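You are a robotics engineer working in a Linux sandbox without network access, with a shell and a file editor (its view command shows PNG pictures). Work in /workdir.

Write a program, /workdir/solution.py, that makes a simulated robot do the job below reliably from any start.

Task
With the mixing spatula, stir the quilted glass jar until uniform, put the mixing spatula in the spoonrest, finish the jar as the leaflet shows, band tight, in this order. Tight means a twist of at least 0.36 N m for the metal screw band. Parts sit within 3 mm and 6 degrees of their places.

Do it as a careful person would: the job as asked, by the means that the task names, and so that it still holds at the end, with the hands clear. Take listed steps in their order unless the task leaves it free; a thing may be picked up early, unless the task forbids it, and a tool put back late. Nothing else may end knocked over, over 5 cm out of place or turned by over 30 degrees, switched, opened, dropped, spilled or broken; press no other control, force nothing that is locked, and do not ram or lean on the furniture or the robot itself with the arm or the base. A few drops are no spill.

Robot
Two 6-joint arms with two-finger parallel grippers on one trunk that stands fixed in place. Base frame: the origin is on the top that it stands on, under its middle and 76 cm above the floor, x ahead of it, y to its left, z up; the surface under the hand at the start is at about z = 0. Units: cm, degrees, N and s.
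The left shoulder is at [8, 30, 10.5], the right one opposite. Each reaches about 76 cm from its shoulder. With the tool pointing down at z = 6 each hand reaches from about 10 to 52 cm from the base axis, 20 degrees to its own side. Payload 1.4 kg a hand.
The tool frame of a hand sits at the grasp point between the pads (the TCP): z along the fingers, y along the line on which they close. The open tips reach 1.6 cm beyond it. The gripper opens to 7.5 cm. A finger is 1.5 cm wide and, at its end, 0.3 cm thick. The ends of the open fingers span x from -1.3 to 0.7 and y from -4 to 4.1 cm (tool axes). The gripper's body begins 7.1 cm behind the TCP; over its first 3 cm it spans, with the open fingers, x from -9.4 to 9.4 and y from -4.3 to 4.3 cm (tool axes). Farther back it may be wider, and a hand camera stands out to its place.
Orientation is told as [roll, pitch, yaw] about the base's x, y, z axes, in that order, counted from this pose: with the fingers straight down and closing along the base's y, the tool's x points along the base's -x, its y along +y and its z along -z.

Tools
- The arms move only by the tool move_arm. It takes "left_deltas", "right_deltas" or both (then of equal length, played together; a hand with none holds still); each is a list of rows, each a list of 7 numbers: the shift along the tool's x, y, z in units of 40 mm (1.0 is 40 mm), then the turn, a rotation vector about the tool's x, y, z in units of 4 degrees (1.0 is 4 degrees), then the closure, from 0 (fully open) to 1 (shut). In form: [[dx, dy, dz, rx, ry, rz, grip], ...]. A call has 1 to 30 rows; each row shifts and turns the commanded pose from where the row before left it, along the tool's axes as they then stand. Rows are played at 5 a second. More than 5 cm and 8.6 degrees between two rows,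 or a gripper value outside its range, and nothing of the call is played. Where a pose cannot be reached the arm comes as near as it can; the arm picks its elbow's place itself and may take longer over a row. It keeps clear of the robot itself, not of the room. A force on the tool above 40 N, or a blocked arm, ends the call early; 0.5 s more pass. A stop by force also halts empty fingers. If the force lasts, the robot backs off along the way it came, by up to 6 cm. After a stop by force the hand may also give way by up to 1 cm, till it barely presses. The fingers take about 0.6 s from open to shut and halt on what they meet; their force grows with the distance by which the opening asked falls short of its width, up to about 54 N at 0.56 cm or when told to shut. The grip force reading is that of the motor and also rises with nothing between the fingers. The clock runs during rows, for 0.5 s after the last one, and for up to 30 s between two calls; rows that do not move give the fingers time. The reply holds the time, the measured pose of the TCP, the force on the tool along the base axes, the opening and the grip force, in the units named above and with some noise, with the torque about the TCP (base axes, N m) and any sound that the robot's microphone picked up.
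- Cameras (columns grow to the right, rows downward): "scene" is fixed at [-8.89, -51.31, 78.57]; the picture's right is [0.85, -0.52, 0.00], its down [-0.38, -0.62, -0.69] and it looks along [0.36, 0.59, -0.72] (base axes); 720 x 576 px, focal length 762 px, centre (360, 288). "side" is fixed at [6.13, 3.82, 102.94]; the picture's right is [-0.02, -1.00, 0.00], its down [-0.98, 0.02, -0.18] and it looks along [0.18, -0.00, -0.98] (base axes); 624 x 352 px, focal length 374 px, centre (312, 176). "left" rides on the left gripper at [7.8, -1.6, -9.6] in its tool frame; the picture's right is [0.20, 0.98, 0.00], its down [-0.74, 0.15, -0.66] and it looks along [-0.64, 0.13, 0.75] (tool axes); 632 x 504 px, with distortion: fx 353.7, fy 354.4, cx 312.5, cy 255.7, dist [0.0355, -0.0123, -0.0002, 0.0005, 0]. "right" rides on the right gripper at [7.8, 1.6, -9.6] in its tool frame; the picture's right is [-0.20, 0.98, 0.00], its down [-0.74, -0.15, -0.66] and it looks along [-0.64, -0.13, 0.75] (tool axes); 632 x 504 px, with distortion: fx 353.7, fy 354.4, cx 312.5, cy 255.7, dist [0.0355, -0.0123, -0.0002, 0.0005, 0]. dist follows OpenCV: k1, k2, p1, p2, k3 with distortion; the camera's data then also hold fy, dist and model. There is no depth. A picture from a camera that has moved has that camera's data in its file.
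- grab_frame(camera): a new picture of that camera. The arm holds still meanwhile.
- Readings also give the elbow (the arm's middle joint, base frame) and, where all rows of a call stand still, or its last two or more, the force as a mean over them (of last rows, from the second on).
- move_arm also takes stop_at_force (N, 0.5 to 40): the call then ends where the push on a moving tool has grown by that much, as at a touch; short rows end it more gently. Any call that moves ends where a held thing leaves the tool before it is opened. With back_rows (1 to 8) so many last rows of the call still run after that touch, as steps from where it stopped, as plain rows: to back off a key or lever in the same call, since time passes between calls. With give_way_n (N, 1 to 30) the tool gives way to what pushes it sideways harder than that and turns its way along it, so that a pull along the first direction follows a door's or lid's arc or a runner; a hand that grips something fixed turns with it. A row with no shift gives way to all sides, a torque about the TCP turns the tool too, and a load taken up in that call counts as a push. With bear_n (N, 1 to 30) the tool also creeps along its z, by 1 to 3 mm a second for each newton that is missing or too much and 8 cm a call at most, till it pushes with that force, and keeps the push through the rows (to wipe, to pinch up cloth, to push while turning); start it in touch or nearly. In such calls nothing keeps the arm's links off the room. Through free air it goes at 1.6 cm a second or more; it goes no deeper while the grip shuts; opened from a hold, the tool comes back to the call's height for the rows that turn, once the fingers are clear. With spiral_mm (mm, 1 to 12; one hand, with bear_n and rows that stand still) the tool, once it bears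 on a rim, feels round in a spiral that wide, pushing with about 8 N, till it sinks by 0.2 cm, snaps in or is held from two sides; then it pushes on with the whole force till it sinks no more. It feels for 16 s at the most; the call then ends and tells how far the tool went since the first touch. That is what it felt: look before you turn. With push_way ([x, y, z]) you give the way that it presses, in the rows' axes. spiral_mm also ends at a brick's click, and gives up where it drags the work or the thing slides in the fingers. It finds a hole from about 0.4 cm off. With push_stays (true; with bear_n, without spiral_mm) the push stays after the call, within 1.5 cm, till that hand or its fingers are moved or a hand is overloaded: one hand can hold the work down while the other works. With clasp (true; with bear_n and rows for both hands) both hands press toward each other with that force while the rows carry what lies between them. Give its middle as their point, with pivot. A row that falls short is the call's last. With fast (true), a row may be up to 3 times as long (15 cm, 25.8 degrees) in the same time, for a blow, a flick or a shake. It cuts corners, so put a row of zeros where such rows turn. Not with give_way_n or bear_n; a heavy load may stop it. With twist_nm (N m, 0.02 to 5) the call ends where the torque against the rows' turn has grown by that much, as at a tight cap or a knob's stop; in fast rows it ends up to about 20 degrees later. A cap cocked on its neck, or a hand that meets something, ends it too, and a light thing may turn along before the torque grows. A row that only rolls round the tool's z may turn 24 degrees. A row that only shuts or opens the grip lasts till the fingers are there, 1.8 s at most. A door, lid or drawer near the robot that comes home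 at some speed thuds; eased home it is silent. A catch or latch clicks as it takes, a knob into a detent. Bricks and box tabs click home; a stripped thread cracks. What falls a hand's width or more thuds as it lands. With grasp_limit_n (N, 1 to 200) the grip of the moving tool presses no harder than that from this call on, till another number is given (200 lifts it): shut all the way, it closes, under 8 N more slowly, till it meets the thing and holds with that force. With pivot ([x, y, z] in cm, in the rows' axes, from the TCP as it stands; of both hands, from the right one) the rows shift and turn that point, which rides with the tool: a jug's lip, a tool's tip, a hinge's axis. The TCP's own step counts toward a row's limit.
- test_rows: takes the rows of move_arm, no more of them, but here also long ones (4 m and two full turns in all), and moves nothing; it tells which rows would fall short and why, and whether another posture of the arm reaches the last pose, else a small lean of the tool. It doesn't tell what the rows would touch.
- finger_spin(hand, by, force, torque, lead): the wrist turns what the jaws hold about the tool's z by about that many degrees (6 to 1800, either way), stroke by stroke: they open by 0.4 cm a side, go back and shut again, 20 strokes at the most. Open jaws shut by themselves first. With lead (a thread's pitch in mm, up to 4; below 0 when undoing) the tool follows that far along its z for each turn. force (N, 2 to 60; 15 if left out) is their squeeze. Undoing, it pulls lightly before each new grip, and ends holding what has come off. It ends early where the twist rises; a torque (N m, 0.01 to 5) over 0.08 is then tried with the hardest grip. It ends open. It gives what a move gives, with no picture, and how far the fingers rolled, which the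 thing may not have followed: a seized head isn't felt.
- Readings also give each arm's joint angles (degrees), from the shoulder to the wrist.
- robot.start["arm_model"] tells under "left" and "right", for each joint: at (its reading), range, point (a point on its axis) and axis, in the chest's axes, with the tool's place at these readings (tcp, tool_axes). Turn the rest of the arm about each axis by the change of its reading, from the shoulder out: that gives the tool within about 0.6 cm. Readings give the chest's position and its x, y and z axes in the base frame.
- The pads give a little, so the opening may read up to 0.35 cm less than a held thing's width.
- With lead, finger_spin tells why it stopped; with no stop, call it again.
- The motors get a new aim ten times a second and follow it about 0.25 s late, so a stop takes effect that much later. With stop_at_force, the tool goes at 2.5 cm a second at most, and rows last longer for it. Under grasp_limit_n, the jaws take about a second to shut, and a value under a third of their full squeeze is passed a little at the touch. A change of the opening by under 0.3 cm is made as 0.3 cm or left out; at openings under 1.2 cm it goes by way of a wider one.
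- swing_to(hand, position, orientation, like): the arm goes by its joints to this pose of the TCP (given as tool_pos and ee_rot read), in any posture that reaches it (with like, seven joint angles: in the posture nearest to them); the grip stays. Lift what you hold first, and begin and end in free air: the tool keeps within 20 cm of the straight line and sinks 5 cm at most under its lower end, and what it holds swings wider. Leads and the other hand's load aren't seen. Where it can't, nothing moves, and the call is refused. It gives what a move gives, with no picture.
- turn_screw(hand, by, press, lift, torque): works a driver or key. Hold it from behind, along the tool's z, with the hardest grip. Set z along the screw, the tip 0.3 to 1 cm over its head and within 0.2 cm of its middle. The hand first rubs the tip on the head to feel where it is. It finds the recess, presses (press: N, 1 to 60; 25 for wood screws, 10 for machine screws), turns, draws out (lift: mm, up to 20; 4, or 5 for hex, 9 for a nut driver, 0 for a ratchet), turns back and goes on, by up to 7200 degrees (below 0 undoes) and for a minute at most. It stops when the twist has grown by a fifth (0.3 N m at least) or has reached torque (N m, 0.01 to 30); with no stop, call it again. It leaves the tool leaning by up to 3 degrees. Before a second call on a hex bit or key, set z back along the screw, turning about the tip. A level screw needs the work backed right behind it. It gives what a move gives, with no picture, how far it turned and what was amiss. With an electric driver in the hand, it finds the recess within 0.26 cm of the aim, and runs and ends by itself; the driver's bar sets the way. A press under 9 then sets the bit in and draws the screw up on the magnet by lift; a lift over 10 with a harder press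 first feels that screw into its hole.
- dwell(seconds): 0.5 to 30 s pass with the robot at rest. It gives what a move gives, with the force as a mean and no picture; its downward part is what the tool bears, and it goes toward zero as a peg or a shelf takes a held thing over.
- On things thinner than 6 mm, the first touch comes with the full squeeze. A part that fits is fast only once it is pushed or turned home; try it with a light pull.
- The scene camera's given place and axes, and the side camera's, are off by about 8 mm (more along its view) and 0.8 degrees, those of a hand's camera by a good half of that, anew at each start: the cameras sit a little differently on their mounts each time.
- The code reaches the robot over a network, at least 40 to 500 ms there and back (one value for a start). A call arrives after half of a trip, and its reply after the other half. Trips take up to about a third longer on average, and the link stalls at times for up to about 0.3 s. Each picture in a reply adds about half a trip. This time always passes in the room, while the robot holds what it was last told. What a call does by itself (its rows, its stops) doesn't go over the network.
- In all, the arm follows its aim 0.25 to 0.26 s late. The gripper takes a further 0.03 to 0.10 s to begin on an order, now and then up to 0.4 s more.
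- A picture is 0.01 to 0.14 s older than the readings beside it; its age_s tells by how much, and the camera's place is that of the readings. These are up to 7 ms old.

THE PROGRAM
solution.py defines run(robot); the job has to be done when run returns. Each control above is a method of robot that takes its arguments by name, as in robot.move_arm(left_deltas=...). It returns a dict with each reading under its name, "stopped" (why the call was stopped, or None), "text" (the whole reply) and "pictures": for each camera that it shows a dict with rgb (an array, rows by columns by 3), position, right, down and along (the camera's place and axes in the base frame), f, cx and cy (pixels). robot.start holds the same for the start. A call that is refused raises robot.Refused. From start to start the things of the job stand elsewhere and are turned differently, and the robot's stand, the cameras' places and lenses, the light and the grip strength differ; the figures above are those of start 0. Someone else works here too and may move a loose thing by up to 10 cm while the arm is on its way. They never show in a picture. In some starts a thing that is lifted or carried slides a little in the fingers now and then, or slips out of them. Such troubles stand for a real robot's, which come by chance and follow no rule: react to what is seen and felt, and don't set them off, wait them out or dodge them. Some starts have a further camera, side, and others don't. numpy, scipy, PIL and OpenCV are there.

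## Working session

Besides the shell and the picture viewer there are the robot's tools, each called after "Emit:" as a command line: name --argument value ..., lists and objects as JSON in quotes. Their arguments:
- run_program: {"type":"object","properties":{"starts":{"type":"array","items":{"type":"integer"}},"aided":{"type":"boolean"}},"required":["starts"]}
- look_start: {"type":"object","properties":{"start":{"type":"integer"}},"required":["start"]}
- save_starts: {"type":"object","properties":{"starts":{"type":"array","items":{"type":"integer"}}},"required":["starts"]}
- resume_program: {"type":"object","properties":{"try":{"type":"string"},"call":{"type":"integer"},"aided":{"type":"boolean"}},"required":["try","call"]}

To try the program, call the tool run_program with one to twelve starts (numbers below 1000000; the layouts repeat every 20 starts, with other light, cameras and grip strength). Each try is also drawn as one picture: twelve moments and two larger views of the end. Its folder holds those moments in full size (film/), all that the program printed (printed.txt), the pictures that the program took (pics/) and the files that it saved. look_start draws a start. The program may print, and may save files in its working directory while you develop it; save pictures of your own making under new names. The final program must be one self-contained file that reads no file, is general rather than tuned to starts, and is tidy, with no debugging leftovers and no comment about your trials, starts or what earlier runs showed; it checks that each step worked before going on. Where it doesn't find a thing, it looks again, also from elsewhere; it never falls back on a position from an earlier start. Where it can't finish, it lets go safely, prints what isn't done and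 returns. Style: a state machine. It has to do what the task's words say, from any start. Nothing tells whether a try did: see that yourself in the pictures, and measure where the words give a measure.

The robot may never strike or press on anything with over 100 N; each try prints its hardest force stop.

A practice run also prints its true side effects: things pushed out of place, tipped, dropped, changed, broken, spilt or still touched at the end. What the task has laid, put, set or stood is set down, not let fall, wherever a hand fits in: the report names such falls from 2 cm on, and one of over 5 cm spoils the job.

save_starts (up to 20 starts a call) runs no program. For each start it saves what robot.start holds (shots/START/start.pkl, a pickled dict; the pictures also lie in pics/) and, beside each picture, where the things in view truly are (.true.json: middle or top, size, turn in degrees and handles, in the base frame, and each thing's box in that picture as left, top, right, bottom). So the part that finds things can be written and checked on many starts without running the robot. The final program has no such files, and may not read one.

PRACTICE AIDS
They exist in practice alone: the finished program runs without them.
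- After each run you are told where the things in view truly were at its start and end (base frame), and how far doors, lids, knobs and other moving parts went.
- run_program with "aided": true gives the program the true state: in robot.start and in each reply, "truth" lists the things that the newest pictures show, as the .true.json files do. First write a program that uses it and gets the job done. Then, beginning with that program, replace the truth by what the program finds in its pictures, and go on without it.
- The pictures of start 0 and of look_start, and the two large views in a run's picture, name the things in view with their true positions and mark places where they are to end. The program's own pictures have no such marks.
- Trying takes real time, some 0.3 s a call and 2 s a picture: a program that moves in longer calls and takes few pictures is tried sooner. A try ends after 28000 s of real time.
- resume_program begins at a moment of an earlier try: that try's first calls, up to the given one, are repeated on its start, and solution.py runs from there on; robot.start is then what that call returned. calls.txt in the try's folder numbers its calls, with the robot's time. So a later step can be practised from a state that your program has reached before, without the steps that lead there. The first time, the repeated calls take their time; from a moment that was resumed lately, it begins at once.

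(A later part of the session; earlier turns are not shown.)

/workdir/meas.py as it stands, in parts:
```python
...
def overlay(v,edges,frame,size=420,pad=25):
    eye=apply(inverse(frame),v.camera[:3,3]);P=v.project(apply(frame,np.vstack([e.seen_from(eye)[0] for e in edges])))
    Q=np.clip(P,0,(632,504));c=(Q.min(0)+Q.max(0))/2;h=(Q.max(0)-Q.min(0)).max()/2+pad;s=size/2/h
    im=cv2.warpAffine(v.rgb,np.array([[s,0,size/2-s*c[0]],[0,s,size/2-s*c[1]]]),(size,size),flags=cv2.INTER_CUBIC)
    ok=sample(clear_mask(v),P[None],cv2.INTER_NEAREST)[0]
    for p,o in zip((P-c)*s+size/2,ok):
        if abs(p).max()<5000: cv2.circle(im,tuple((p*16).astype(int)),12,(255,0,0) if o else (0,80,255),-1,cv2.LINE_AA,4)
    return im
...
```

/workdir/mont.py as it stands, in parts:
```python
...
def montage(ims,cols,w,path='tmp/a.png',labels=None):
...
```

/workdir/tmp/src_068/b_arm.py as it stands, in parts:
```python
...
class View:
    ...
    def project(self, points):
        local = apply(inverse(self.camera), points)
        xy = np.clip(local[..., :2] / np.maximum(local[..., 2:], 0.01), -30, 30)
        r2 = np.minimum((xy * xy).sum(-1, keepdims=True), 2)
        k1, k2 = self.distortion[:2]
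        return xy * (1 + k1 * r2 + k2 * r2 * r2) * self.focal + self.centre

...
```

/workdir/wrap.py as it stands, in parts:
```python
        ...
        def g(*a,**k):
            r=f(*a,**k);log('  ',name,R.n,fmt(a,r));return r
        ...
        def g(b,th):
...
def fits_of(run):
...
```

```bash
cd /workdir && cat src/e_things.py src/f_bench.py src/g_take.py
```

```text
# ---------------------------------------------------------------- the things

def mirrored(corners, z):
    """Outline of a flat shape that is alike on both sides of its x axis."""
    half = [(x, y, z) for x, y in corners]
    return Outline(half + [(x, -y, z) for x, y, _ in half[::-1]] + half[:1])


class Thing:
    """A thing's shape, in its own frame, how it shows on a plan and how it is held."""

    size = (0, 0, 0)
    heights = (0.0,)     # what it may be found standing on
    yaws = (0,)          # the turns to look for it in
    top = 0.0            # the height at which it shows best
    least = 0.5          # the least share of its edges that a picture of it shows
    seat = 0.0           # the height of its place on the jar
    rim = 0.0            # the radius of the ring that it shows there
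    grasp = np.eye(4)    # the pose of the hand that holds it
    entry = 0.0          # how far ahead of that the hand comes down
    turns = (0,)         # the turns that leave it as it is
    room = FULL_OPENING  # the opening that the hand comes with
    width = 0.0          # the opening that it is held with
    squeeze = FULL_SQUEEZE

    @classmethod
    def corners(cls):
        return np.array(list(itertools.product((-0.5, 0.5), (-0.5, 0.5), (0, 1)))) * cls.size

    @classmethod
    def distance(cls, frame, points):
        """About how far points are from the thing when it stands at frame."""
        local, half = apply(inverse(frame), points), np.array(cls.size[:2]) / 2
        beside = np.maximum(np.abs(local[:, :2]) - half + half.min(), 0)
        beside = np.maximum(np.linalg.norm(beside, axis=1) - half.min(), 0)
        return np.hypot(beside, np.maximum(local[:, 2] - cls.size[2], 0))


class Jar(Thing):
    name, size, top, least, rim = "jar", (6.6, 6.6, 10.1), 10.1, 0.45, 3.15
    width, neck = 6.12, 6.53
    edges = [Circle(3.13, 10.05, arc=(80, 180), tube=0.13), Circle(3.0, 10.12, arc=(100, 180)),
             Circle(3.13, 10.05, arc=(0, 70), tube=-0.13),
             Circle(3.0, 0.4, arc=(0, 60)), Flanks((3.0, 0.6), (3.2, 7))]

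    @staticmethod
    def looks(plan, yaw):
        return plan.ring(3.15) / 0.35


class Lid(Thing):
    name, size, heights, seat = "lid", (6.7, 6.7, 0), (2.2, 0.3, 1.2), 10.3
    grasp, turns = tips_at((0, 0, -0.5), hand_turn(0)), range(-180, 180, 10)
    width, squeeze, rim = 6.62, 20, 3.3
    edges = [Circle(3.35, -0.05, arc=(60, 180)), Circle(2.64, -0.05)]

    @staticmethod
    def looks(plan, yaw):
        dark = around(plan.light, 4.5, 5.5) - around(plan.light, 0, 2)
        return plan.ring(3.3) / 0.5 * degree(dark, 0.5) * degree(around(plan.warm, 0, 3) + 0.3, 0.2)


class Band(Thing):
    name, size, heights, top, seat = "band", (7.3, 7.3, 1.6), (0.0, 0.9), 1.2, 8.9
    grasp, turns = tips_at((0, 0, 0.5), hand_turn(0)), range(-180, 180, 10)
    entry, width, pitch, rim, least = 3.0, 7.2, 0.635, 3.3, 0.45
    edges = [Circle(2.83, 1.6, arc=(0, 120)), Circle(3.37, 1.44, arc=(80, 180), tube=0.14),
             Circle(3.56, 0.19, arc=(0, 85), tube=0.12), Flanks((3.52, 0.5), (3.52, 1.3))]

    @staticmethod
    def looks(plan, yaw):
        hollow = around(plan.light, 0, 1.8) - around(plan.light, 2.4, 3.6)
        return (plan.ring(3.3) / 0.5 * degree(hollow, 0.15)
                * degree(0.08 - around(plan.green, 3, 4), 0.05))


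class Label(Thing):
    name, size, heights, seat, least = "label", (4.8, 4.8, 0), (3.9,), 10.3, 0.55
    edges = [Circle(radius, 0) for radius in (2.4, 2.15, 2.05)]
    front = [Outline([radius * direction(angle) for angle in range(-100, 101, 10)])
             for radius in (2.4, 2.15, 2.05)]

    @staticmethod
    def looks(plan, yaw):
        pale = around(plan.light, 0, 2) - around(plan.light, 2.7, 3.3)
        return plan.ring(2.4) / 0.5 * degree(pale, 0.5)


class Collar(Thing):
    name, size, heights, top, seat = "collar", (8.1, 11.6, 1.5), (0.9, 0.0), 1.5, 9.3
    grasp, turns = tips_at((0, 4.95, 0.65), hand_turn(-90, 22)), (0, 180)
    room, width, squeeze = 2.9, 1.82, 40
    yaws, ear, least, rim = range(-90, 90, 10), 4.8, 0.42, 3.9
    edges = [Circle(3.0, 1.5), Circle(3.9, 1.5, arc=(100, 180)), Circle(4.03, 0.05, arc=(0, 70)),
             Circle(0.57, 1.5, -ear), Circle(0.97, 1.5, -ear),
             Circle(0.57, 1.5, ear), Circle(0.97, 1.5, ear)]

    @staticmethod
    def looks(plan, yaw):
        green = degree(plan.green, 0.15)
        ears = patch(green, yaw, (-1, 1), (4.2, 5.7)) + patch(green, yaw, (-1, 1), (-5.7, -4.2))
        return around(green, 3, 4) * degree(plan.ring(3.9), 0.4) * (0.5 + ears / 2)


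class Scoop(Thing):
    name, size, heights, top = "scoop", (1.8, 1.8, 7.2), (0.9,), 6.0
    grasp, room, width, squeeze = tips_at((0, 0, 4.8), hand_turn(0, 28)), 3.4, 1.69, 25
    ear, stem = -Collar.ear, 4.15
    edges = [Flanks((0.39, 2.6), (0.39, 3.8)), Flanks((0.88, 4.6), (0.88, 6.9)),
             Circle(0.88, 4.5, arc=(0, 80)), Circle(0.88, 7.2, arc=(100, 180))]

    @staticmethod
    def looks(plan, yaw):
        return (around(plan.warm, 0, 0.9) - around(plan.warm, 1.6, 2.6)) / 0.3


class Vial(Thing):
    name, size, heights, top = "vial", (1.4, 1.4, 5.4), (0.9,), 4.5
    grasp, room, width, squeeze = tips_at((0, 0, 4.2), hand_turn(0, 28)), 3.2, 1.31, 25
    ear, stem, least = Collar.ear, 3.6, 0.48
    edges = [Flanks((0.37, 2.6), (0.37, 3.2)), Flanks((0.68, 3.7), (0.68, 5.3)),
             Circle(0.68, 3.6, arc=(0, 80)), Circle(0.64, 5.4, arc=(100, 180))]

    @staticmethod
    def looks(plan, yaw):
        return (around(plan.purple, 0, 0.7) - around(plan.purple, 1.6, 2.6)) / 0.2


class Spatula(Thing):
    name, size, heights, yaws = "spatula", (17.5, 2.1, 0.3), (0.3,), range(-180, 180, 5)
    grasp, room, width = tips_at((-3, 0, -0.1), hand_turn(0, 27)), 3.2, 1.05
    middle_grasps = [tips_at((0, 0, -0.3), hand_turn(yaw)) for yaw in (0, 180)]
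    edges = [mirrored([(-8.75, 0.68), (3, 0.45), (4.5, 1.03), (8.3, 1.03), (8.75, 0.6)], 0)]
    tip = 8.75 * X

    @staticmethod
    def looks(plan, yaw):
        def contrast(xs, half):
            beside = [patch(plan.yellow, yaw, xs, (y - 0.4, y + 0.4)) for y in (-1 - half, 1 + half)]
            return degree(patch(plan.yellow, yaw, xs, (-half, half)) - np.maximum(*beside), 0.25)

        parts = [contrast((-8.5, -3), 0.5), contrast((-3, 3), 0.4), contrast((4.5, 8.5), 1.0)]
        return np.min(parts, 0) + np.mean(parts, 0)


class Spoonrest(Thing):
    name, size, top, yaws, turns = "spoonrest", (21, 7, 1), 1.0, range(0, 180, 6), (0, 180)
    edges = [mirrored([(-10.5, 1.5), (-9.9, 2.9), (-8.5, 3.5), (8.5, 3.5), (9.9, 2.9), (10.5, 1.5)], 1)]

    @staticmethod
    def looks(plan, yaw):
        return patch(degree(-plan.warm, 0.45), yaw, (-10.5, 10.5), (-3.5, 3.5))


class Board(Thing):
    name, size, top, yaws = "board", (11, 28, 0.9), 0.9, range(-48, 49, 4)
    edges = [mirrored([(-5.5, 14), (5.5, 14)], 0.9)]

    @staticmethod
    def looks(plan, yaw):
        wood = degree(plan.yellow, 0.15) + degree(-plan.light - 0.5, 0.3)
        return patch(np.minimum(wood, 1), yaw, (-5.5, 5.5), (-14, 14))


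class Mast(Thing):
    """The foot of the robot's own mast, at the origin."""

    name, size = "mast", (10, 10, 7)


THINGS = (Jar, Lid, Band, Label, Collar, Scoop, Vial, Spatula, Spoonrest, Board)
SLEEVE = [Flanks((1.1, 0.2), (1.1, 2.4)), Circle(1.1, 2.5), Circle(0.53, 2.5, arc=(0, 110))]
STEM = [Flanks((0.38, 0.15), (0.38, 3.2)), Circle(0.36, 0.03, arc=(0, 80))]


# ---------------------------------------------------------------- the bench

# Postures in which a hand's camera sees the table from many sides.
LOOKOUTS = {
    "left": [(0, -10, 95, 75, 90, -30), (-5, -30, 110, 75, 90, -90), (25, -25, 110, 80, 115, -95),
             (40, 0, 110, 80, 135, -80), (40, -5, 95, 80, 115, -100), (80, -25, 125, 75, 140, -95),
             (35, -20, 105, 82, 90, 0), (-5, -10, 115, 75, 45, 50), (0, -25, 120, 80, 45, 80),
             (5, -20, 100, 75, 65, 60), (10, 10, 85, 80, 65, 90), (25, -15, 120, 30, 70, 100),
             (45, -5, 90, 80, 75, 85), (40, -15, 95, 75, 95, 95)],
    "right": [(0, -10, 95, 75, 90, -30), (-5, -30, 110, 75, 90, -90), (50, -10, 115, 55, 125, -100),
              (55, 10, 75, 80, 105, -100), (75, -5, 105, 75, 135, -95), (60, -15, 105, 80, 120, -75),
              (35, -20, 105, 82, 90, 0), (40, 0, 90, 80, 65, 80), (15, 15, 90, 80, 40, 65),
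              (20, 0, 110, 70, 45, 90), (-5, -15, 115, 70, 40, 85), (10, -20, 125, 35, 40, 75),
              (25, -25, 120, 65, 50, 85), (5, -30, 110, 80, 60, 70)]}


class Bench:
    """The robot and what it knows of the things before it."""

    def __init__(self, robot):
        self.rig = Rig(robot)
        self.left, self.right = self.arms = self.rig.left, self.rig.right
        self.places = {Mast: pose()}         # where each thing was last seen
        self.origins = {}                    # where each thing was picked up
        self.clutter = np.zeros((0, 3))      # where other things stand
        self.table = 0.0                     # the table's height under the jar
        self.crown = Jar                     # the part by which the jar is best measured
        self.stirring = False                # whether the spatula is in or over the jar
        self.browns = []                     # the share of brown on top after each round
        self.axis = None                     # where the jar stood before the lid hid its rim
        self.proud, self.twist = 0.0, 0.0    # how high the band stands over its seat, and how tight
        self.crease = None                   # the pose of the label's crease in the hand
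        self.tries = 0                       # how often the present step has failed
        self.flaws = []                      # what went wrong and cannot be mended

    def arm_for(self, thing):
        return self.right if thing in (Spatula, Spoonrest) else self.left

    def park(self, *arms):
        for arm in arms:
            if np.abs(arm.goal - PARKED).max() > 3:
                arm.travel(PARKED, still=0)

    def look_round(self, arm, postures):
        views = []
        arm.preset()
        for posture in postures:
            arm.swing(posture, still=2)
            views.append(arm.look())
        arm.swing(PARKED)
        return views

    def survey(self):
        """Calibrate both arms on the scene and find what stands in it."""
        self.park(*self.arms)
        views_of = {arm: self.look_round(arm, LOOKOUTS[arm.side]) for arm in self.arms}
        calibrate(self.arms, views_of)
        require(min(arm.support for arm in self.arms) > 150, "the pictures do not fit together")
        survey = Survey(views_of[self.left] + views_of[self.right])
        self.clutter = survey.covered()
        for thing in THINGS:
            frame = survey.find(thing)
            if frame is not None:
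                self.places[thing] = frame
        for thing, frame in self.places.items():
            self.clutter = self.clutter[thing.distance(frame, self.clutter) > 2.5]
        self.table = self.place(Jar)[2, 3]

    def place(self, thing):
        """Where a thing is; if that is not known, the free hands look for it from all sides."""
        arms = sorted(self.arms, key=lambda arm: arm is not self.arm_for(thing))
        views = []
        for arm, first in itertools.product(arms, (0, 1)):
            if thing not in self.places and not arm.held:
                self.park(*self.arms)
                views += self.look_round(arm, LOOKOUTS[arm.side][first::2])
                frame = Survey(views).find(self.crown if thing is Jar else thing, thing is Jar)
                if frame is not None:
                    self.places[thing] = self.foot(frame) if thing is Jar else frame
        require(thing in self.places, f"the {thing.name} is nowhere to be seen")
        return self.places[thing]

    def foot(self, crown):
        """The pose of the jar under its crown."""
        return shifted(crown, (self.table - crown[2, 3]) * Z)

    def measure(self, thing, views, doubt=0.35, beside=(), height_doubt=0.25):
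        """Find a thing anew near where it was; if it is not there, it counts as lost."""
        spread = (doubt, doubt, height_doubt, 0, 0, 4 * (len(thing.yaws) > 1))
        frame, share = locate([*thing.edges, *beside], self.places.pop(thing), views, spread)
        require(share > thing.least, f"the {thing.name} is no longer where it was")
        self.places[thing] = frame
        return frame

    def measure_jar(self, views):
        """Measure the jar by its crown, and give the crown's pose."""
        self.places[self.crown] = shifted(self.places.pop(Jar), (self.crown.seat + self.proud) * Z)
        frame = self.measure(self.crown, views, height_doubt=0.15 + 0.1 * (self.crown is Jar))
        self.places[Jar] = self.foot(frame)
        return frame

    def measure_held(self, arm, views, spread, leeway=1.0):
        """See how a thing lies in the hand."""
        self.note_hold(arm, *fit_edges(arm.held.edges, arm.pose @ arm.hold, views, spread), leeway)

    @staticmethod
    def note_hold(arm, frame, share, leeway=1.0):
        if share > arm.held.least:
            arm.hold = inverse(arm.pose) @ frame
        shift, angle = gap(arm.hold @ arm.held.grasp, pose())
        arm.askew = share <= arm.held.least or max(shift / 1.2, angle / 9) > leeway
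        require(not arm.askew, f"the {arm.held.name} does not lie in the hand as it should")

    def room_for(self, arm, thing, tool):
        """How near a hand that takes a thing comes to the known things, and to the others."""
        hand = apply(tool, arm.outline(thing.room))
        known = min(other.distance(place, hand).min()
                    for other, place in self.places.items() if other not in (thing, Board, Spoonrest))
        low = hand[hand[:, 2] < HEADROOM, None, :2]
        return known, np.linalg.norm(low - self.clutter[:, :2], axis=2).min(initial=np.inf)

    def best_grasp(self, arm, thing, grasps):
        """Of some grasps and a thing's equal turns, choose those that leave the hand most room."""
        def merit(choice):
            tool = choice[0] @ choice[1]
            known, unknown = self.room_for(arm, thing, tool)
            joints = arm.margin(tool, shifted(tool, 3 * Z))
            if joints < 1:
                return -np.inf
            camera = apart(tool @ arm.mount, pose(arm.base))
            askew = abs(wrap(heading(-tool[:3, 0]) - arm.bearing_of(tool)))
            return (2 * min(known, 2) + min(unknown, 3) + min(joints, 10) / 5
                    + min(camera, 15) / 2 - askew / 150)

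        frames = [self.places[thing] @ level(0, angle) for angle in thing.turns]
        for frame, grasp in sorted(itertools.product(frames, grasps), key=merit, reverse=True):
            if merit((frame, grasp)) > -np.inf and arm.may_go(shifted(frame @ grasp, 3 * Z), frame @ grasp):
                self.places[thing] = frame
                return grasp
        raise StepFailed(f"the {arm.side} hand cannot get at the {thing.name}")

    def overhand(self, tool):
        """The right arm's posture for a pose with its camera on top."""
        seed = np.array([self.right.bearing_of(self.places[Jar]) - 26, 26, 72, 79, 25, 93])
        return self.right.posture(tool, seed)

    def watch(self):
        """Bring the right hand's camera to where it overlooks the top of the jar."""
        arm, jar = self.right, self.place(Jar)
        rotation = hand_turn(arm.bearing_of(jar) - 137, -70)
        sight = arm.mount[:3, 3] + 28.5 * arm.mount[:3, :3] @ unit((0, -0.38, 1))
        tool = pose(jar[:3, 3] + 11.5 * Z - rotation @ sight, rotation)
        if gap(arm.target, tool)[0] > 2:
            arm.travel(self.overhand(tool))
            arm.open()

    def both_views(self):
        """The crown's pose for the left hand, and both hands' pictures, made to agree on it."""
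        own, other = self.left.look(), self.right.look()
        seen = self.measure_jar([other])
        crown = self.measure_jar([own])
        error = crown[:3, 3] - seen[:3, 3]
        other.camera, other.tool = shifted(other.camera, error), shifted(other.tool, error)
        return shifted(seen, error), [own, other]


# ---------------------------------------------------------------- taking and letting go

def over(arm, tool, height):
    """The pose that high over another, or as high as the arm can hold it."""
    while height > 2 and arm.margin(shifted(tool, height * Z)) < 2:
        height -= 1
    return shifted(tool, height * Z)


def pick_up(bench, thing, grasps):
    """Grip a thing after two closer looks at it, and lift it."""
    arm = bench.arm_for(thing)
    bench.place(thing)
    grasp = bench.best_grasp(arm, thing, grasps)
    entry = pose(thing.entry * X) @ grasp
    beside = SLEEVE if thing in (Scoop, Vial) else ()
    arm.preset(thing.room)
    arm.travel(arm.posture(over(arm, bench.places[thing] @ entry, 7)))
    place = bench.measure(thing, [arm.look()], 0.45, beside)
    arm.move(shifted(place @ entry, 2 * Z), speed=6, still=1)
    place = bench.measure(thing, [arm.look()], 0.2, beside)
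    short = arm.land(place @ entry, 1.7)
    require(short < 0.8, f"the fingers did not get down beside the {thing.name}")
    if thing.entry:
        arm.move(place @ grasp, speed=3, still=1)
    arm.shut(thing.squeeze)
    require(abs(arm.opening - thing.width) < 0.3, f"the fingers missed the {thing.name}")
    hold = inverse(arm.pose) @ place
    off_centre = (hold @ grasp)[1, 3]
    arm.held, arm.hold, bench.origins[thing] = thing, shifted(hold, -off_centre * Y), place
    arm.askew = False
    del bench.places[thing]
    arm.move(over(arm, arm.target, 4), speed=4)


def take(bench, thing):
    """Have a thing in the hand; one that has turned in the fingers is set down and taken anew."""
    arm = bench.arm_for(thing)
    if arm.held and arm.askew:
        put_back(bench, arm)
    if not arm.held:
        pick_up(bench, thing, [thing.grasp])


def let_go(arm, width, lift):
    """Ease the push and the squeeze, so that nothing springs; then open and rise."""
    arm.press(0, arm.push_point)
    if arm.closure == 1 and arm.opening > 0.3:
        arm.shut(1)
    arm.open(width)
    arm.shift(lift * Z, speed=4, still=1)


def set_down(bench, arm, place):
    """Lower what a hand holds onto a place, let go, and see that it lies there."""
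    thing, tool = arm.held, place @ inverse(arm.hold)
    arm.land(shifted(tool, -0.3 * Z), 2)
    bench.places[thing] = place
    let_go(arm, thing.room, 3)
    return bench.measure(thing, [arm.look()])


def put_back(bench, arm):
    """Set what a hand holds down where it was taken."""
    place = bench.origins[arm.held]
    arm.travel(arm.posture(over(arm, place @ inverse(arm.hold), 5)))
    set_down(bench, arm, place)


def back_away(arm):
    """Get a hand out of whatever it was doing; what it carries, it keeps."""
    arm.anchor()
    if arm.held:
        way = Z
    else:
        way = -arm.pose[:3, 2]
        if arm.closure == 1 and arm.opening > 0.3:
            arm.open(arm.opening + 1.2)
    length = 4
    while length and arm.chain.margin(arm.joints_for(shifted(arm.target, length * way), arm.goal)) < 0:
        length -= 1
    arm.shift(length * way, speed=4)


def hook(arm, top, radius, tilt, twist=0.0):
    """Put a held ring over a rim: come down tilted, catch the rim with its low side, level it.

    top is the rim's pose, with the low side at its -x; twist is the ring's turn against it.
    """
    def tool(angle, slack, depth):
        ring = top @ pose((-radius - slack, 0, -depth), turn(-angle * Y)) @ level(radius * X, twist)
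        return ring @ inverse(arm.hold)

    slack, depth = tilt / 22, tilt / 25
    arm.move(tool(tilt, slack, -1.5), speed=6)
    arm.move(tool(tilt, slack, depth), speed=3)
    arm.move(tool(tilt, -0.4, depth), tool(tilt / 2, -0.4, depth), tool(0, -0.3, depth),
             tool(0, 0, depth + 0.1), speed=1.2, still=1)
    arm.dip(0.8, arm.hold[:3, 3])
    return top[2, 3] - (arm.pose @ arm.hold)[2, 3]
```

```bash
cd /workdir && cat src/h_stir.py src/i_close.py src/k_machine.py
```

```text
# ---------------------------------------------------------------- stirring

# One stroke, row by row: the share of the way out to the wall, and the height over the floor.
PLUNGE = ((0, 5.2), (-0.2, 2.6), (0, 0), (1, 0), (1, 2.6), (0.6, 5.2))
PLUNGES = 30                         # in one round
SWEEP = (1.8, 2.7)                   # how far out the blade goes edgewise and flat on
FLOOR = 1.0                          # the height of the blade's tip at the jar's floor
EVEN = (0, 0, 0.11, 0.13, 0.16, 0.25)   # the share of brown on top that passes, round by round


def handy(bench, tool, spare):
    """Whether the right hand can hold the spatula so, and also that much nearer to the robot."""
    arm = bench.right
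    tools = [shifted(tool, -spare * direction(yaw)) for yaw in (0, arm.bearing_of(tool))]
    return (bench.room_for(arm, Spatula, tool)[0] > 1
            and arm.margin(shifted(tool, 5 * Z), tool, *tools) > 4
            and arm.may_go(shifted(tool, 4 * Z), *tools))


def roomy_spot(bench, lying, grasp):
    """The nearest bare spot to which a grasp brings the spatula, with room for the proper one."""
    def bare(spot):
        line = apply(spot, np.linspace(-Spatula.tip, Spatula.tip, 12))
        gaps = [other.distance(frame, line).min() for other, frame in bench.places.items()]
        return min(*gaps, *Spatula.distance(spot, bench.clutter)) > 2

    spots = [level((x, y, lying[2, 3]), yaw)
             for x in range(23, 34, 2) for y in range(-26, 0, 2) for yaw in range(-60, 21, 10)]
    spots.sort(key=lambda spot: apart(spot, lying) + gap(spot, lying)[1] / 10)
    return next((spot for spot in spots if bare(spot) and handy(bench, spot @ grasp, 0.5)
                 and handy(bench, spot @ Spatula.grasp, 2.5)), lying)


def take_spatula(bench, thing):
    """Take the spatula by its handle; where that lies too near the robot, move it out first."""
    arm = bench.right
    if bench.stirring and not arm.held:
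        take_from_jar(bench)
    bench.stirring = False
    if not arm.held and not handy(bench, bench.place(Spatula) @ Spatula.grasp, 0.8):
        pick_up(bench, Spatula, Spatula.middle_grasps)
        bench.origins[Spatula] = roomy_spot(bench, bench.origins[Spatula], inverse(arm.hold))
        arm.askew = True
    take(bench, Spatula)


def standing_spatula(bench, views):
    """The pose of a spatula that stands in the jar, by the yellow of its handle, or None."""
    disc = [radius * direction(yaw) for radius in np.arange(0, 2.8, 0.3) for yaw in range(0, 360, 10)]
    feet, rims = np.array(list(itertools.product(disc[::7], disc))).transpose(1, 0, 2)
    ups = unit(rims + (Jar.top - FLOOR) * Z - feet)
    upright = upright_spatula(bench, FLOOR) @ bench.right.hold
    tip = apply(upright, Spatula.tip)
    points = tip + feet[:, None] + ups[:, None] * np.arange(10, 17, 0.5)[:, None]
    yellows = []
    for view in views:
        colour = cv2.GaussianBlur(np.log(view.rgb + np.float32(25)), (0, 0), 2)
        yellow = colour[..., :2].min(2) - colour[..., 2]
        yellows.append(sample((yellow - np.median(yellow)) * clear_mask(view), view.project(points)))
    scores = np.min(yellows, 0).clip(0, 0.3).mean(1)
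    best = scores.argmax()
    if scores[best] < 0.12:
        return None
    lean = turn(np.degrees(np.cross(Z, ups[best])))
    return pose(tip + feet[best], lean @ upright[:3, :3]) @ pose(-Spatula.tip)


def take_from_jar(bench):
    """Grip a spatula that has slipped into the jar as it was held before, and draw it up."""
    arm = bench.right
    back_away(arm)
    place = standing_spatula(bench, side_views(bench))
    if place is None:
        return
    tool = place @ inverse(arm.hold)
    arm.preset(Spatula.room + 1)
    arm.move(tool @ pose(-5 * Z), speed=6)
    arm.move(tool, speed=3, still=1)
    arm.shut()
    require(abs(arm.opening - Spatula.width) < 0.3, "the fingers missed the spatula")
    arm.held, arm.askew = Spatula, False
    arm.shift(10 * Z, speed=4)


def side_views(bench):
    """Two pictures of the jar from the side, by the left hand."""
    arm, jar = bench.left, bench.place(Jar)
    yaws = arm.bearing_of(jar) + np.array([27, -33])
    postures = [arm.posture(pose(jar[:3, 3] + 13 * Z - 12 * direction(yaw), hand_turn(yaw, 33)))
                for yaw in yaws]
    views = []
    for posture in sorted(postures, key=lambda posture: np.abs(posture - arm.goal).max()):
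        arm.travel(posture)
        views.append(arm.look())
    bench.measure_jar(views)
    return views


def upright_spatula(bench, height):
    """The hand's pose that holds the spatula on the jar's axis, its tip at a height."""
    arm, jar = bench.right, bench.places[Jar]
    rotation = turn((arm.bearing_of(jar) - 120) * Z) @ turn(90 * Y)
    return pose(jar[:3, 3] + height * Z, rotation) @ pose(-Spatula.tip) @ inverse(arm.hold)


def side_grip(centre, yaw, back=0.0):
    """The left hand's pose on the jar's neck or band, from the side."""
    return pose(centre - back * direction(yaw), hand_turn(yaw, 68)) @ pose(-0.8 * Z)


def side_yaw(bench):
    """The heading of the left hand in that grip; it leaves room for the right one."""
    return bench.right.bearing_of(bench.place(Jar)) - 83


def hold_neck(bench):
    """Take the jar by its neck in the left hand, and press it on the table."""
    arm, yaw = bench.left, side_yaw(bench)
    neck = bench.places[Jar][:3, 3] + 9.3 * Z
    arm.move(side_grip(neck + Z, yaw, 7), side_grip(neck, yaw, 3))
    arm.move(side_grip(neck, yaw), speed=3)
    arm.shut()
    require(abs(arm.opening - Jar.neck) < 0.25, "the left hand missed the jar's neck")
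    arm.press(8, 0.8 * Z)


def fold(arm):
    """Stroke by stroke, all round the jar: plunge in the middle, push out to the wall, draw up.

    The sticky brown sugar rides up on the white; these strokes carry it down again.
    """
    walls = [SWEEP * direction(90 + 137.5 * count)[:2] for count in range(PLUNGES)]
    path = np.array([(*(share * wall), height) for wall in walls for share, height in PLUNGE])
    rows = np.arange(len(path))
    path *= np.minimum(1, np.minimum(rows / 3, rows[::-1] / 6))[:, None]
    path = path @ np.c_[(arm.target @ arm.hold)[:3, 1:3], Z].T
    levers = np.radians(arm.levers(arm.goal, apply(arm.hold, Spatula.tip)))[:3]
    arm.play(arm.goal + np.c_[path @ np.linalg.inv(levers), 0 * path])


def stir_round(bench):
    """Hold the jar, stir it, and take both hands off it again."""
    left, right = bench.arms
    right.travel(bench.overhand(upright_spatula(bench, 12)))
    bench.stirring = True
    bench.measure_held(right, side_views(bench), (0.4, 0.3, 0.5, 0, 4, 2), 1.6 if bench.browns else 1)
    hold_neck(bench)
    right.move(upright_spatula(bench, 11), speed=5, still=1)
    bench.measure_held(right, [left.look()], (0.25, 0.05, 0.1, 0, 4, 0), leeway=1.8)
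    right.move(upright_spatula(bench, 11), upright_spatula(bench, FLOOR), speed=8)
    fold(right)
    right.move(upright_spatula(bench, 11), speed=8, still=1)
    bench.measure_held(right, [left.look()], (0.25, 0.05, 0.1, 0, 4, 0), leeway=2)
    left.press(0, left.push_point)
    left.open()
    left.shift(-5 * direction(side_yaw(bench)))
    right.move(upright_spatula(bench, 12.5), speed=12)
    bench.stirring = False
    right.swing(right.goal - 45 * SWIVEL)


def brown_share(bench):
    """Look down into the jar: how much of the top of its contents is brown."""
    arm, jar = bench.left, bench.place(Jar)
    rotation = hand_turn(arm.bearing_of(jar) + 105, -16)
    arm.travel(arm.posture(pose(jar[:3, 3] + 25.5 * Z - rotation @ arm.mount[:3, 3], rotation)))
    view = arm.look()
    jar, _ = fit_edges(Jar.edges, jar, [view], (0.35, 0.35, 0.2, 0, 0, 0))
    bench.park(arm)
    x, y = np.mgrid[-2.6:2.6:100j, -2.6:2.6:100j]
    image = np.log(cv2.GaussianBlur(view.rgb, (0, 0), 0.6) + np.float32(8))
    colours = sample(image, view.project(apply(jar, np.dstack([x, y, 5 + 0 * x]))))
    warm = (colours[..., 0] - colours[..., 2])[np.hypot(x, y) < 2.6]
    return np.mean(warm > np.percentile(warm, 10) + 0.3)


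def stir(bench, thing):
    """Stir in rounds until no more than specks of the brown sugar show on top."""
    for even in EVEN[len(bench.browns):]:
        stir_round(bench)
        bench.browns.append(brown_share(bench))
        if bench.browns[-1] < even:
            return
    bench.flaws.append("stir until uniform")


def lay_spatula(bench, thing):
    """Lay the spatula along the middle of the spoonrest."""
    arm = bench.right
    bench.park(bench.left)
    bench.place(Spoonrest)
    floor = pose(1.45 * Z)
    grasp = bench.best_grasp(arm, Spoonrest, [floor @ inverse(arm.hold)])
    arm.travel(arm.posture(over(arm, bench.places[Spoonrest] @ grasp, 6)))
    view = arm.look()
    rest = bench.measure(Spoonrest, [view])
    bench.measure_held(arm, [view], (0.3, 0.1, 0.2, 0, 3, 1), leeway=2.2)
    lying = inverse(rest) @ set_down(bench, arm, rest @ floor)
    ends = apply(lying, [Spatula.tip, -Spatula.tip])
    require((np.abs(ends[:, :2]) < (12, 2.8)).all(), "the spatula is not in the spoonrest")


# ---------------------------------------------------------------- lid and band

TIGHT = 0.55                         # the 0.36 asked for, and what the readings may be off by
STROKE = 63                          # the hands meet if the left one turns much farther


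def come_to_jar(bench, yaw, aside, spread):
    """Carry the left hand's load beside the jar, and measure both from there."""
    arm, jar = bench.left, bench.place(Jar)
    arm.travel(arm.posture(level(jar[:3, 3] + 13 * Z + aside, yaw) @ arm.held.grasp))
    views = [arm.look()]
    bench.measure_held(arm, views, spread)
    return bench.measure_jar(views)


def lay_lid(bench, thing):
    """Lay the lid on the jar's rim."""
    arm = bench.left
    bench.park(bench.right)
    yaw = arm.bearing_of(bench.place(Jar)) + 45
    jar = come_to_jar(bench, yaw, 7 * direction(yaw + 65), (0.3, 0.1, 0.2, 2, 4, 0))
    place = level(jar[:3, 3] + Lid.seat * Z, yaw)
    arm.move(shifted(place, 2.5 * Z) @ inverse(arm.hold), speed=6)
    arm.land(shifted(place, 0.5 * Z) @ inverse(arm.hold), 1.2, arm.hold[:3, 3])
    bench.places[Lid] = place
    let_go(arm, FULL_OPENING, 2)
    lid = bench.measure(Lid, [arm.look()])
    require(apart(lid, place) < 1.2, "the lid is not on the jar")
    bench.crown, bench.table = Lid, lid[2, 3] - Lid.seat
    bench.places[Jar], bench.axis = bench.foot(lid), bench.foot(jar)[:3, 3]


def nudge_lid(bench, offset):
    """Push a lid that overhangs the neck back, with the side of the shut fingers."""
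    def tool(radius, height):
        return tips_at(bench.axis + radius * unit(offset) + height * Z, rotation)

    arm, outside = bench.left, np.linalg.norm(offset) + 4.6
    bearing = arm.bearing_of(pose(bench.axis))
    rotation = hand_turn(bearing + (heading(offset) - bearing) % 180 - 90)
    arm.preset(0)
    arm.travel(arm.posture(tool(outside, 12.4)))
    arm.move(tool(outside, 9.5), tool(3.6, 9.5), tool(4.6, 9.5), tool(4.6, 12.4), speed=3)


def lid_offset(bench, rotation):
    """Hover over the lid with open fingers, and see how far it lies off the jar's axis."""
    arm, jar = bench.left, bench.place(Jar)
    arm.preset()
    arm.travel(arm.posture(tips_at(jar[:3, 3] + 12.4 * Z, rotation)))
    bench.measure_jar([arm.look()])
    if apart(bench.places[Jar], pose(bench.axis)) > 1.6:
        bench.axis = bench.places[Jar][:3, 3]
    return bench.places[Jar][:3, 3] - bench.axis


def centre_lid(bench, thing):
    """Bring the lid flush with the neck: the fingers close up to both, from two sides."""
    arm, leeway = bench.left, 0.28 + 0.07 * bench.tries
    if arm.held:
        put_back(bench, arm)
    for angle in (45, -45):
        rotation = hand_turn(arm.bearing_of(bench.place(Jar)) + angle)
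        offset = lid_offset(bench, rotation)
        if abs(offset @ rotation[:, 1]) > 0.35:
            nudge_lid(bench, offset)
            offset = lid_offset(bench, rotation)
        short = arm.land(tips_at(bench.axis + offset / 2 + (Lid.seat - 1.15) * Z, rotation), 1.9)
        require(short < 0.55, "the fingers did not get down beside the lid")
        arm.open(Lid.width + 0.2)
        let_go(arm, FULL_OPENING, 3)
        require(abs(lid_offset(bench, rotation) @ rotation[:, 1]) < leeway, "the lid has slid aside")


def start_band(bench, thing):
    """Put the band over the lid and press it onto the start of its thread."""
    arm = bench.left
    bench.park(bench.right)
    yaw, side = arm.bearing_of(bench.place(Jar)) + 85, (0, 180, -85)[bench.tries % 3]
    come_to_jar(bench, yaw, 7 * direction(yaw + 55), (0.3, 0.1, 0.2, 2, 3, 0))
    rim = level(bench.places[Jar][:3, 3] + Lid.seat * Z, yaw + side)
    require(hook(arm, rim, 3.45, 19, -side) > 0.28, "the band did not go over the lid")
    arm.press(12, arm.hold[:3, 3])
    bench.crown, bench.proud = Band, 0.6
    let_go(arm, FULL_OPENING, 3)


def hold_jar(bench, yaw):
    """Take the jar's body in the right hand, which points along yaw."""
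    def tool(back, up=0.0):
        place = bench.places[Jar][:3, 3] + (5.4 + up) * Z - (1.3 + back) * direction(yaw)
        return pose(place, hand_turn(yaw - 180, -48))

    arm = bench.right
    arm.preset()
    arm.travel(bench.overhand(tool(6, 7)))
    bench.measure_jar([arm.look()])
    arm.move(tool(4), speed=8)
    arm.move(tool(0), speed=4)
    arm.shut()
    require(abs(arm.opening - Jar.width) < 0.35, "the right hand missed the jar")


def twist_band(bench, band, yaw):
    """One stroke on the band, in shorter steps as it gets tight; gives its middle as felt."""
    def felt():
        across = left.pose[:3, 1] * (1, 1, 0)
        return band + across * (across @ (apply(left.pose, 0.8 * Z) - band))

    left, right = bench.arms
    left.move(side_grip(band, yaw, 3))
    left.move(side_grip(band, yaw), speed=3)
    left.shut()
    require(abs(left.opening - Band.width) < 0.2, "the left hand missed the band")
    band, angle = felt(), 0
    if bench.proud > 0.5:
        left.press(4, 0.8 * Z)
    while angle < STROKE and bench.twist < TIGHT:
        angle = min(STROKE, angle + (13 if bench.twist < 0.2 else 4))
        left.move(side_grip(band, yaw - angle), speed=4, still=2)
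        bench.twist = max(bench.twist, (left.torque[2] - right.torque[2]) / 2)
    bench.proud = max(0, bench.proud - Band.pitch * angle / 360)
    if left.push:
        left.press(0, 0.8 * Z)
    band = felt()
    left.open()
    left.move(side_grip(band, yaw - angle), side_grip(band, yaw - angle, 3), speed=4)
    return band


def tighten_band(bench, thing):
    """Hold the jar with one hand and turn the band with the other till it is tight."""
    left, right = bench.arms
    jar, yaw = bench.place(Jar), side_yaw(bench)
    left.preset()
    left.travel(left.posture(tips_at(jar[:3, 3] + 13 * Z, hand_turn(left.bearing_of(jar) + 45))))
    bench.measure_jar([left.look()])
    band = bench.places[Jar][:3, 3] + (Band.seat + 1.1) * Z
    left.travel(left.posture(side_grip(band + 6 * Z, yaw, 6)))
    hold_jar(bench, yaw + 146)
    for _ in range(14):
        if bench.twist < TIGHT:
            band = twist_band(bench, band, yaw)
    left.shift(4 * Z - 3 * left.pose[:3, 2], speed=8)
    right.open()
    right.shift(-6 * direction(yaw + 146), speed=4)
    require(bench.twist >= TIGHT, "the band does not get tight")
    require(bench.proud < 0.25, "the band binds before it is down")

# ---------------------------------------------------------------- the state machine

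TRIES = 4

# state: (step, its thing, the state to go to if it fails); if it works, the next one follows.
STATES = {
    "survey the table": (lambda bench, thing: bench.survey(), None, "survey the table"),
    "take the spatula": (take_spatula, Spatula, "take the spatula"),
    "stir": (stir, Spatula, "take the spatula"),
    "lay the spatula in the spoonrest": (lay_spatula, Spatula, "take the spatula"),
    "take the lid": (take, Lid, "take the lid"),
    "lay the lid on": (lay_lid, Lid, "take the lid"),
    "centre the lid": (centre_lid, Lid, "centre the lid"),
    "take the band": (take, Band, "take the band"),
    "start the band": (start_band, Band, "centre the lid"),
    "tighten the band": (tighten_band, Band, "tighten the band"),
    "take the label": (take_label, Label, "take the label"),
    "stick the label on": (stick_label, Label, "take the label"),
    "smooth the label": (smooth_label, Label, "smooth the label"),
    "take the collar": (take, Collar, "take the collar"),
    "fit the collar": (fit_collar, Collar, "take the collar"),
    "seat the collar": (seat_collar, Collar, "seat the collar"),
    "take the scoop": (take, Scoop, "take the scoop"),
    "stand the scoop in its ear": (stand_in_ear, Scoop, "take the scoop"),
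    "take the vial": (take, Vial, "take the vial"),
    "stand the vial in its ear": (stand_in_ear, Vial, "take the vial"),
}
ORDER = [*STATES, "done"]


def attempt(action, *arguments):
    """Whether an action worked; if not, say why."""
    try:
        action(*arguments)
    except StepFailed as failure:
        print(f"  {failure}")
        return False
    return True


def work(bench, state):
    """Run the states from one on; gives the state at which it ends."""
    failures = dict.fromkeys(STATES, 0)
    while state != "done":
        step, thing, fallback = STATES[state]
        bench.tries = failures[state]
        if attempt(step, bench, thing):
            state = ORDER[ORDER.index(state) + 1]
            continue
        for arm in bench.arms:
            attempt(back_away, arm)
        failures[state] += 1
        if failures[state] == TRIES:
            break
        state = fallback
    return state


def finish(bench, state):
    for arm in bench.arms:
        if arm.held:
            attempt(put_back, bench, arm)
        attempt(bench.park, arm)
    undone = bench.flaws + ORDER[ORDER.index(state):-1]
    print("Not done: " + "; ".join(undone) if undone else "The jar is finished.")


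def run(robot):
    bench = Bench(robot)
    finish(bench, work(bench, ORDER[0]))
```

```bash
cd /workdir && grep -n "fit.*label\|!!\|find label" runs/069_start9/log.txt | tail -25; echo; grep -n "fit.*label\|!!\|find label" runs/069_start57/log.txt | tail -25; python -c "
import wrap
from wrap import *
f,V=fits_of('069_start9');g,W=fits_of('069_start57')
print(f[104]['name'],f[104]['views'],g[109]['name'],g[109]['views'])
ims=[overlay(V[f[104]['views'][0]],[],f[104]['F'],400) if 0 else overlay(V[f[104]['views'][0]],f[104]['edges'],f[104]['F'],400), overlay(W[g[109]['views'][0]],g[109]['edges'],g[109]['F'],400)]
def crop(v,F):
    p=v.project([F[:3,3]])[0].astype(int);return cv2.resize(v.rgb[max(0,p[1]-60):p[1]+60,p[0]-60:p[0]+60],(400,400),interpolation=cv2.INTER_CUBIC)
ims+=[crop(V[f[104]['views'][0]],f[104]['F']),crop(W[g[109]['views'][0]],g[109]['F'])]
montage(ims,4,400)
"
```

```text
145:   fit 82 label _label ['l356', 'r357'] [30.22  5.68 11.03] y0 t17 q0.59 d0.26 T [30.9, 5.4, 11.6] 27
146:   fit 83 label _label ['l356', 'r357'] [30.22  5.68 11.02] y1 t16 q0.60 d0.47 T [30.9, 5.4, 11.6] 27
147:   fit 84 label _label ['l356', 'r357'] [30.14  5.71 11.08] y2 t14 q0.58 d0.61 T [30.9, 5.4, 11.6] 27
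150:   fit 87 label _label ['l359', 'r360'] [30.09  6.02 10.85] y-0 t73 q0.39 d0.20 T [31.1, 5.4, 11.6] 27
151:   fit 88 label _label ['l359', 'r360'] [30.05  5.95 10.9 ] y-0 t72 q0.39 d0.18 T [31.1, 5.4, 11.6] 27
152:   fit 89 label _label ['l359', 'r360'] [30.58  5.66 10.94] y1 t18 q0.63 d0.29 T [31.1, 5.4, 11.6] 27
153:   fit 90 label _label ['l359', 'r360'] [30.56  5.66 10.88] y1 t17 q0.64 d0.33 T [31.1, 5.4, 11.6] 27
154:   fit 91 label _label ['l359', 'r360'] [30.46  5.72 11.1 ] y0 t17 q0.60 d0.30 T [31.1, 5.4, 11.6] 27
155:   fit 92 label _label ['l359', 'r360'] [30.45  5.7  10.99] y1 t15 q0.61 d0.60 T [31.1, 5.4, 11.6] 27
156:   fit 93 label _label ['l359', 'r360'] [31.03  5.51 11.17] y0 t2 q0.46 d0.81 T [31.1, 5.4, 11.6] 27
159:   fit 96 label _label ['l368', 'r369'] [29.66  6.23 10.47] y-171 t98 q0.53 d0.66 T [31.2, 5.5, 11.6] 27
160:   fit 97 label _label ['l368', 'r369'] [30.02  5.7  11.27] y0 t66 q0.38 d0.50 T [31.2, 5.5, 11.6] 27
161:   fit 98 label _label ['l368', 'r369'] [30.7   5.74 10.98] y1 t19 q0.61 d0.30 T [31.2, 5.5, 11.6] 27
162:   fit 99 label _label ['l368', 'r369'] [30.66  5.73 10.86] y0 t16 q0.63 d0.38 T [31.2, 5.5, 11.6] 27
163:   fit 100 label _label ['l368', 'r369'] [30.54  5.81 11.14] y-0 t17 q0.59 d0.30 T [31.2, 5.5, 11.6] 27
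164:   fit 101 label _label ['l368', 'r369'] [30.5   5.82 11.16] y0 t15 q0.58 d0.49 T [31.2, 5.5, 11.6] 27
165:   fit 102 label _label ['l368', 'r369'] [31.24  5.73 11.14] y-0 t3 q0.50 d0.89 T [31.2, 5.5, 11.6] 27
174:   fit 104 label  ['r404'] [30.54  5.62 10.11] y-0 t0 q0.51 d0.15 T [31.1, 5.5, 10.4] 
175:!! smooth the label 404 the label is no longer where it was
178:   fit 106 label  ['r436'] [30.26  5.99 10.16] y-0 t0 q0.49 d0.58 T [31.1, 5.5, 10.4] 
179:!! smooth the label 436 the label is no longer where it was
182:   fit 108 label  ['r468'] [30.24  6.02 10.15] y-0 t0 q0.48 d0.60 T [31.2, 5.6, 10.4] 
183:!! smooth the label 468 the label is no longer where it was
186:   fit 110 label  ['r500'] [30.52  6.06 10.18] y-0 t0 q0.47 d0.54 T [31.2, 5.5, 10.4] 
187:!! smooth the label 500 the label is no longer where it was

148:   fit 87 label _label ['l434', 'r435'] [31.52  5.2  14.06] y0 t21 q0.71 d0.29 T [31.4, 5.0, 14.3] 23
149:   fit 88 label _label ['l434', 'r435'] [31.52  5.21 14.06] y0 t21 q0.71 d0.34 T [31.4, 5.0, 14.3] 23
150:   fit 89 label _label ['l434', 'r435'] [31.52  5.21 14.06] y0 t21 q0.71 d0.49 T [31.4, 5.0, 14.3] 23
153:   fit 92 label _label ['l437', 'r438'] [30.82  6.   10.67] y-0 t74 q0.38 d0.25 T [31.3, 5.5, 11.6] 27
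154:   fit 93 label _label ['l437', 'r438'] [30.82  6.   10.67] y0 t74 q0.37 d0.16 T [31.3, 5.5, 11.6] 27
155:   fit 94 label _label ['l437', 'r438'] [31.28  5.73 10.7 ] y1 t18 q0.62 d0.32 T [31.3, 5.5, 11.6] 27
156:   fit 95 label _label ['l437', 'r438'] [31.27  5.73 10.7 ] y1 t18 q0.62 d0.26 T [31.3, 5.5, 11.6] 27
157:   fit 96 label _label ['l437', 'r438'] [31.15  5.81 10.84] y0 t16 q0.61 d0.26 T [31.3, 5.5, 11.6] 27
158:   fit 97 label _label ['l437', 'r438'] [31.13  5.79 10.68] y1 t12 q0.61 d0.59 T [31.3, 5.5, 11.6] 27
159:   fit 98 label _label ['l437', 'r438'] [31.7   5.51 10.89] y0 t7 q0.45 d0.81 T [31.3, 5.5, 11.6] 27
163:   fit 101 label _label ['l441', 'r442'] [31.    5.89 10.67] y35 t88 q0.46 d0.21 T [31.4, 5.4, 11.6] 27
164:   fit 102 label _label ['l441', 'r442'] [30.88  5.96 10.78] y0 t71 q0.37 d0.23 T [31.4, 5.4, 11.6] 27
165:   fit 103 label _label ['l441', 'r442'] [31.49  5.68 10.82] y1 t22 q0.59 d0.37 T [31.4, 5.4, 11.6] 27
166:   fit 104 label _label ['l441', 'r442'] [31.42  5.69 10.76] y1 t19 q0.62 d0.28 T [31.4, 5.4, 11.6] 27
167:   fit 105 label _label ['l441', 'r442'] [31.25  5.79 10.94] y0 t16 q0.60 d0.26 T [31.4, 5.4, 11.6] 27
168:   fit 106 label _label ['l441', 'r442'] [31.29  5.74 10.74] y1 t13 q0.62 d0.61 T [31.4, 5.4, 11.6] 27
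169:   fit 107 label _label ['l441', 'r442'] [31.79  5.5  10.95] y1 t4 q0.48 d0.79 T [31.4, 5.4, 11.6] 27
175:   fit 109 label  ['r477'] [31.42  5.74  9.95] y0 t0 q0.52 d0.11 T [31.4, 5.5, 10.4] 
176:!! smooth the label 477 the label is no longer where it was
179:   fit 111 label  ['r509'] [30.98  6.    9.97] y0 t0 q0.51 d0.59 T [31.4, 5.5, 10.4] 
180:!! smooth the label 509 the label is no longer where it was
183:   fit 113 label  ['r541'] [30.96  6.09  9.92] y0 t0 q0.51 d0.58 T [31.4, 5.5, 10.4] 
184:!! smooth the label 541 the label is no longer where it was
187:   fit 115 label  ['r573'] [30.93  6.13  9.93] y0 t0 q0.53 d0.59 T [31.4, 5.5, 10.4] 
188:!! smooth the label 573 the label is no longer where it was
label [404] label [477]
```

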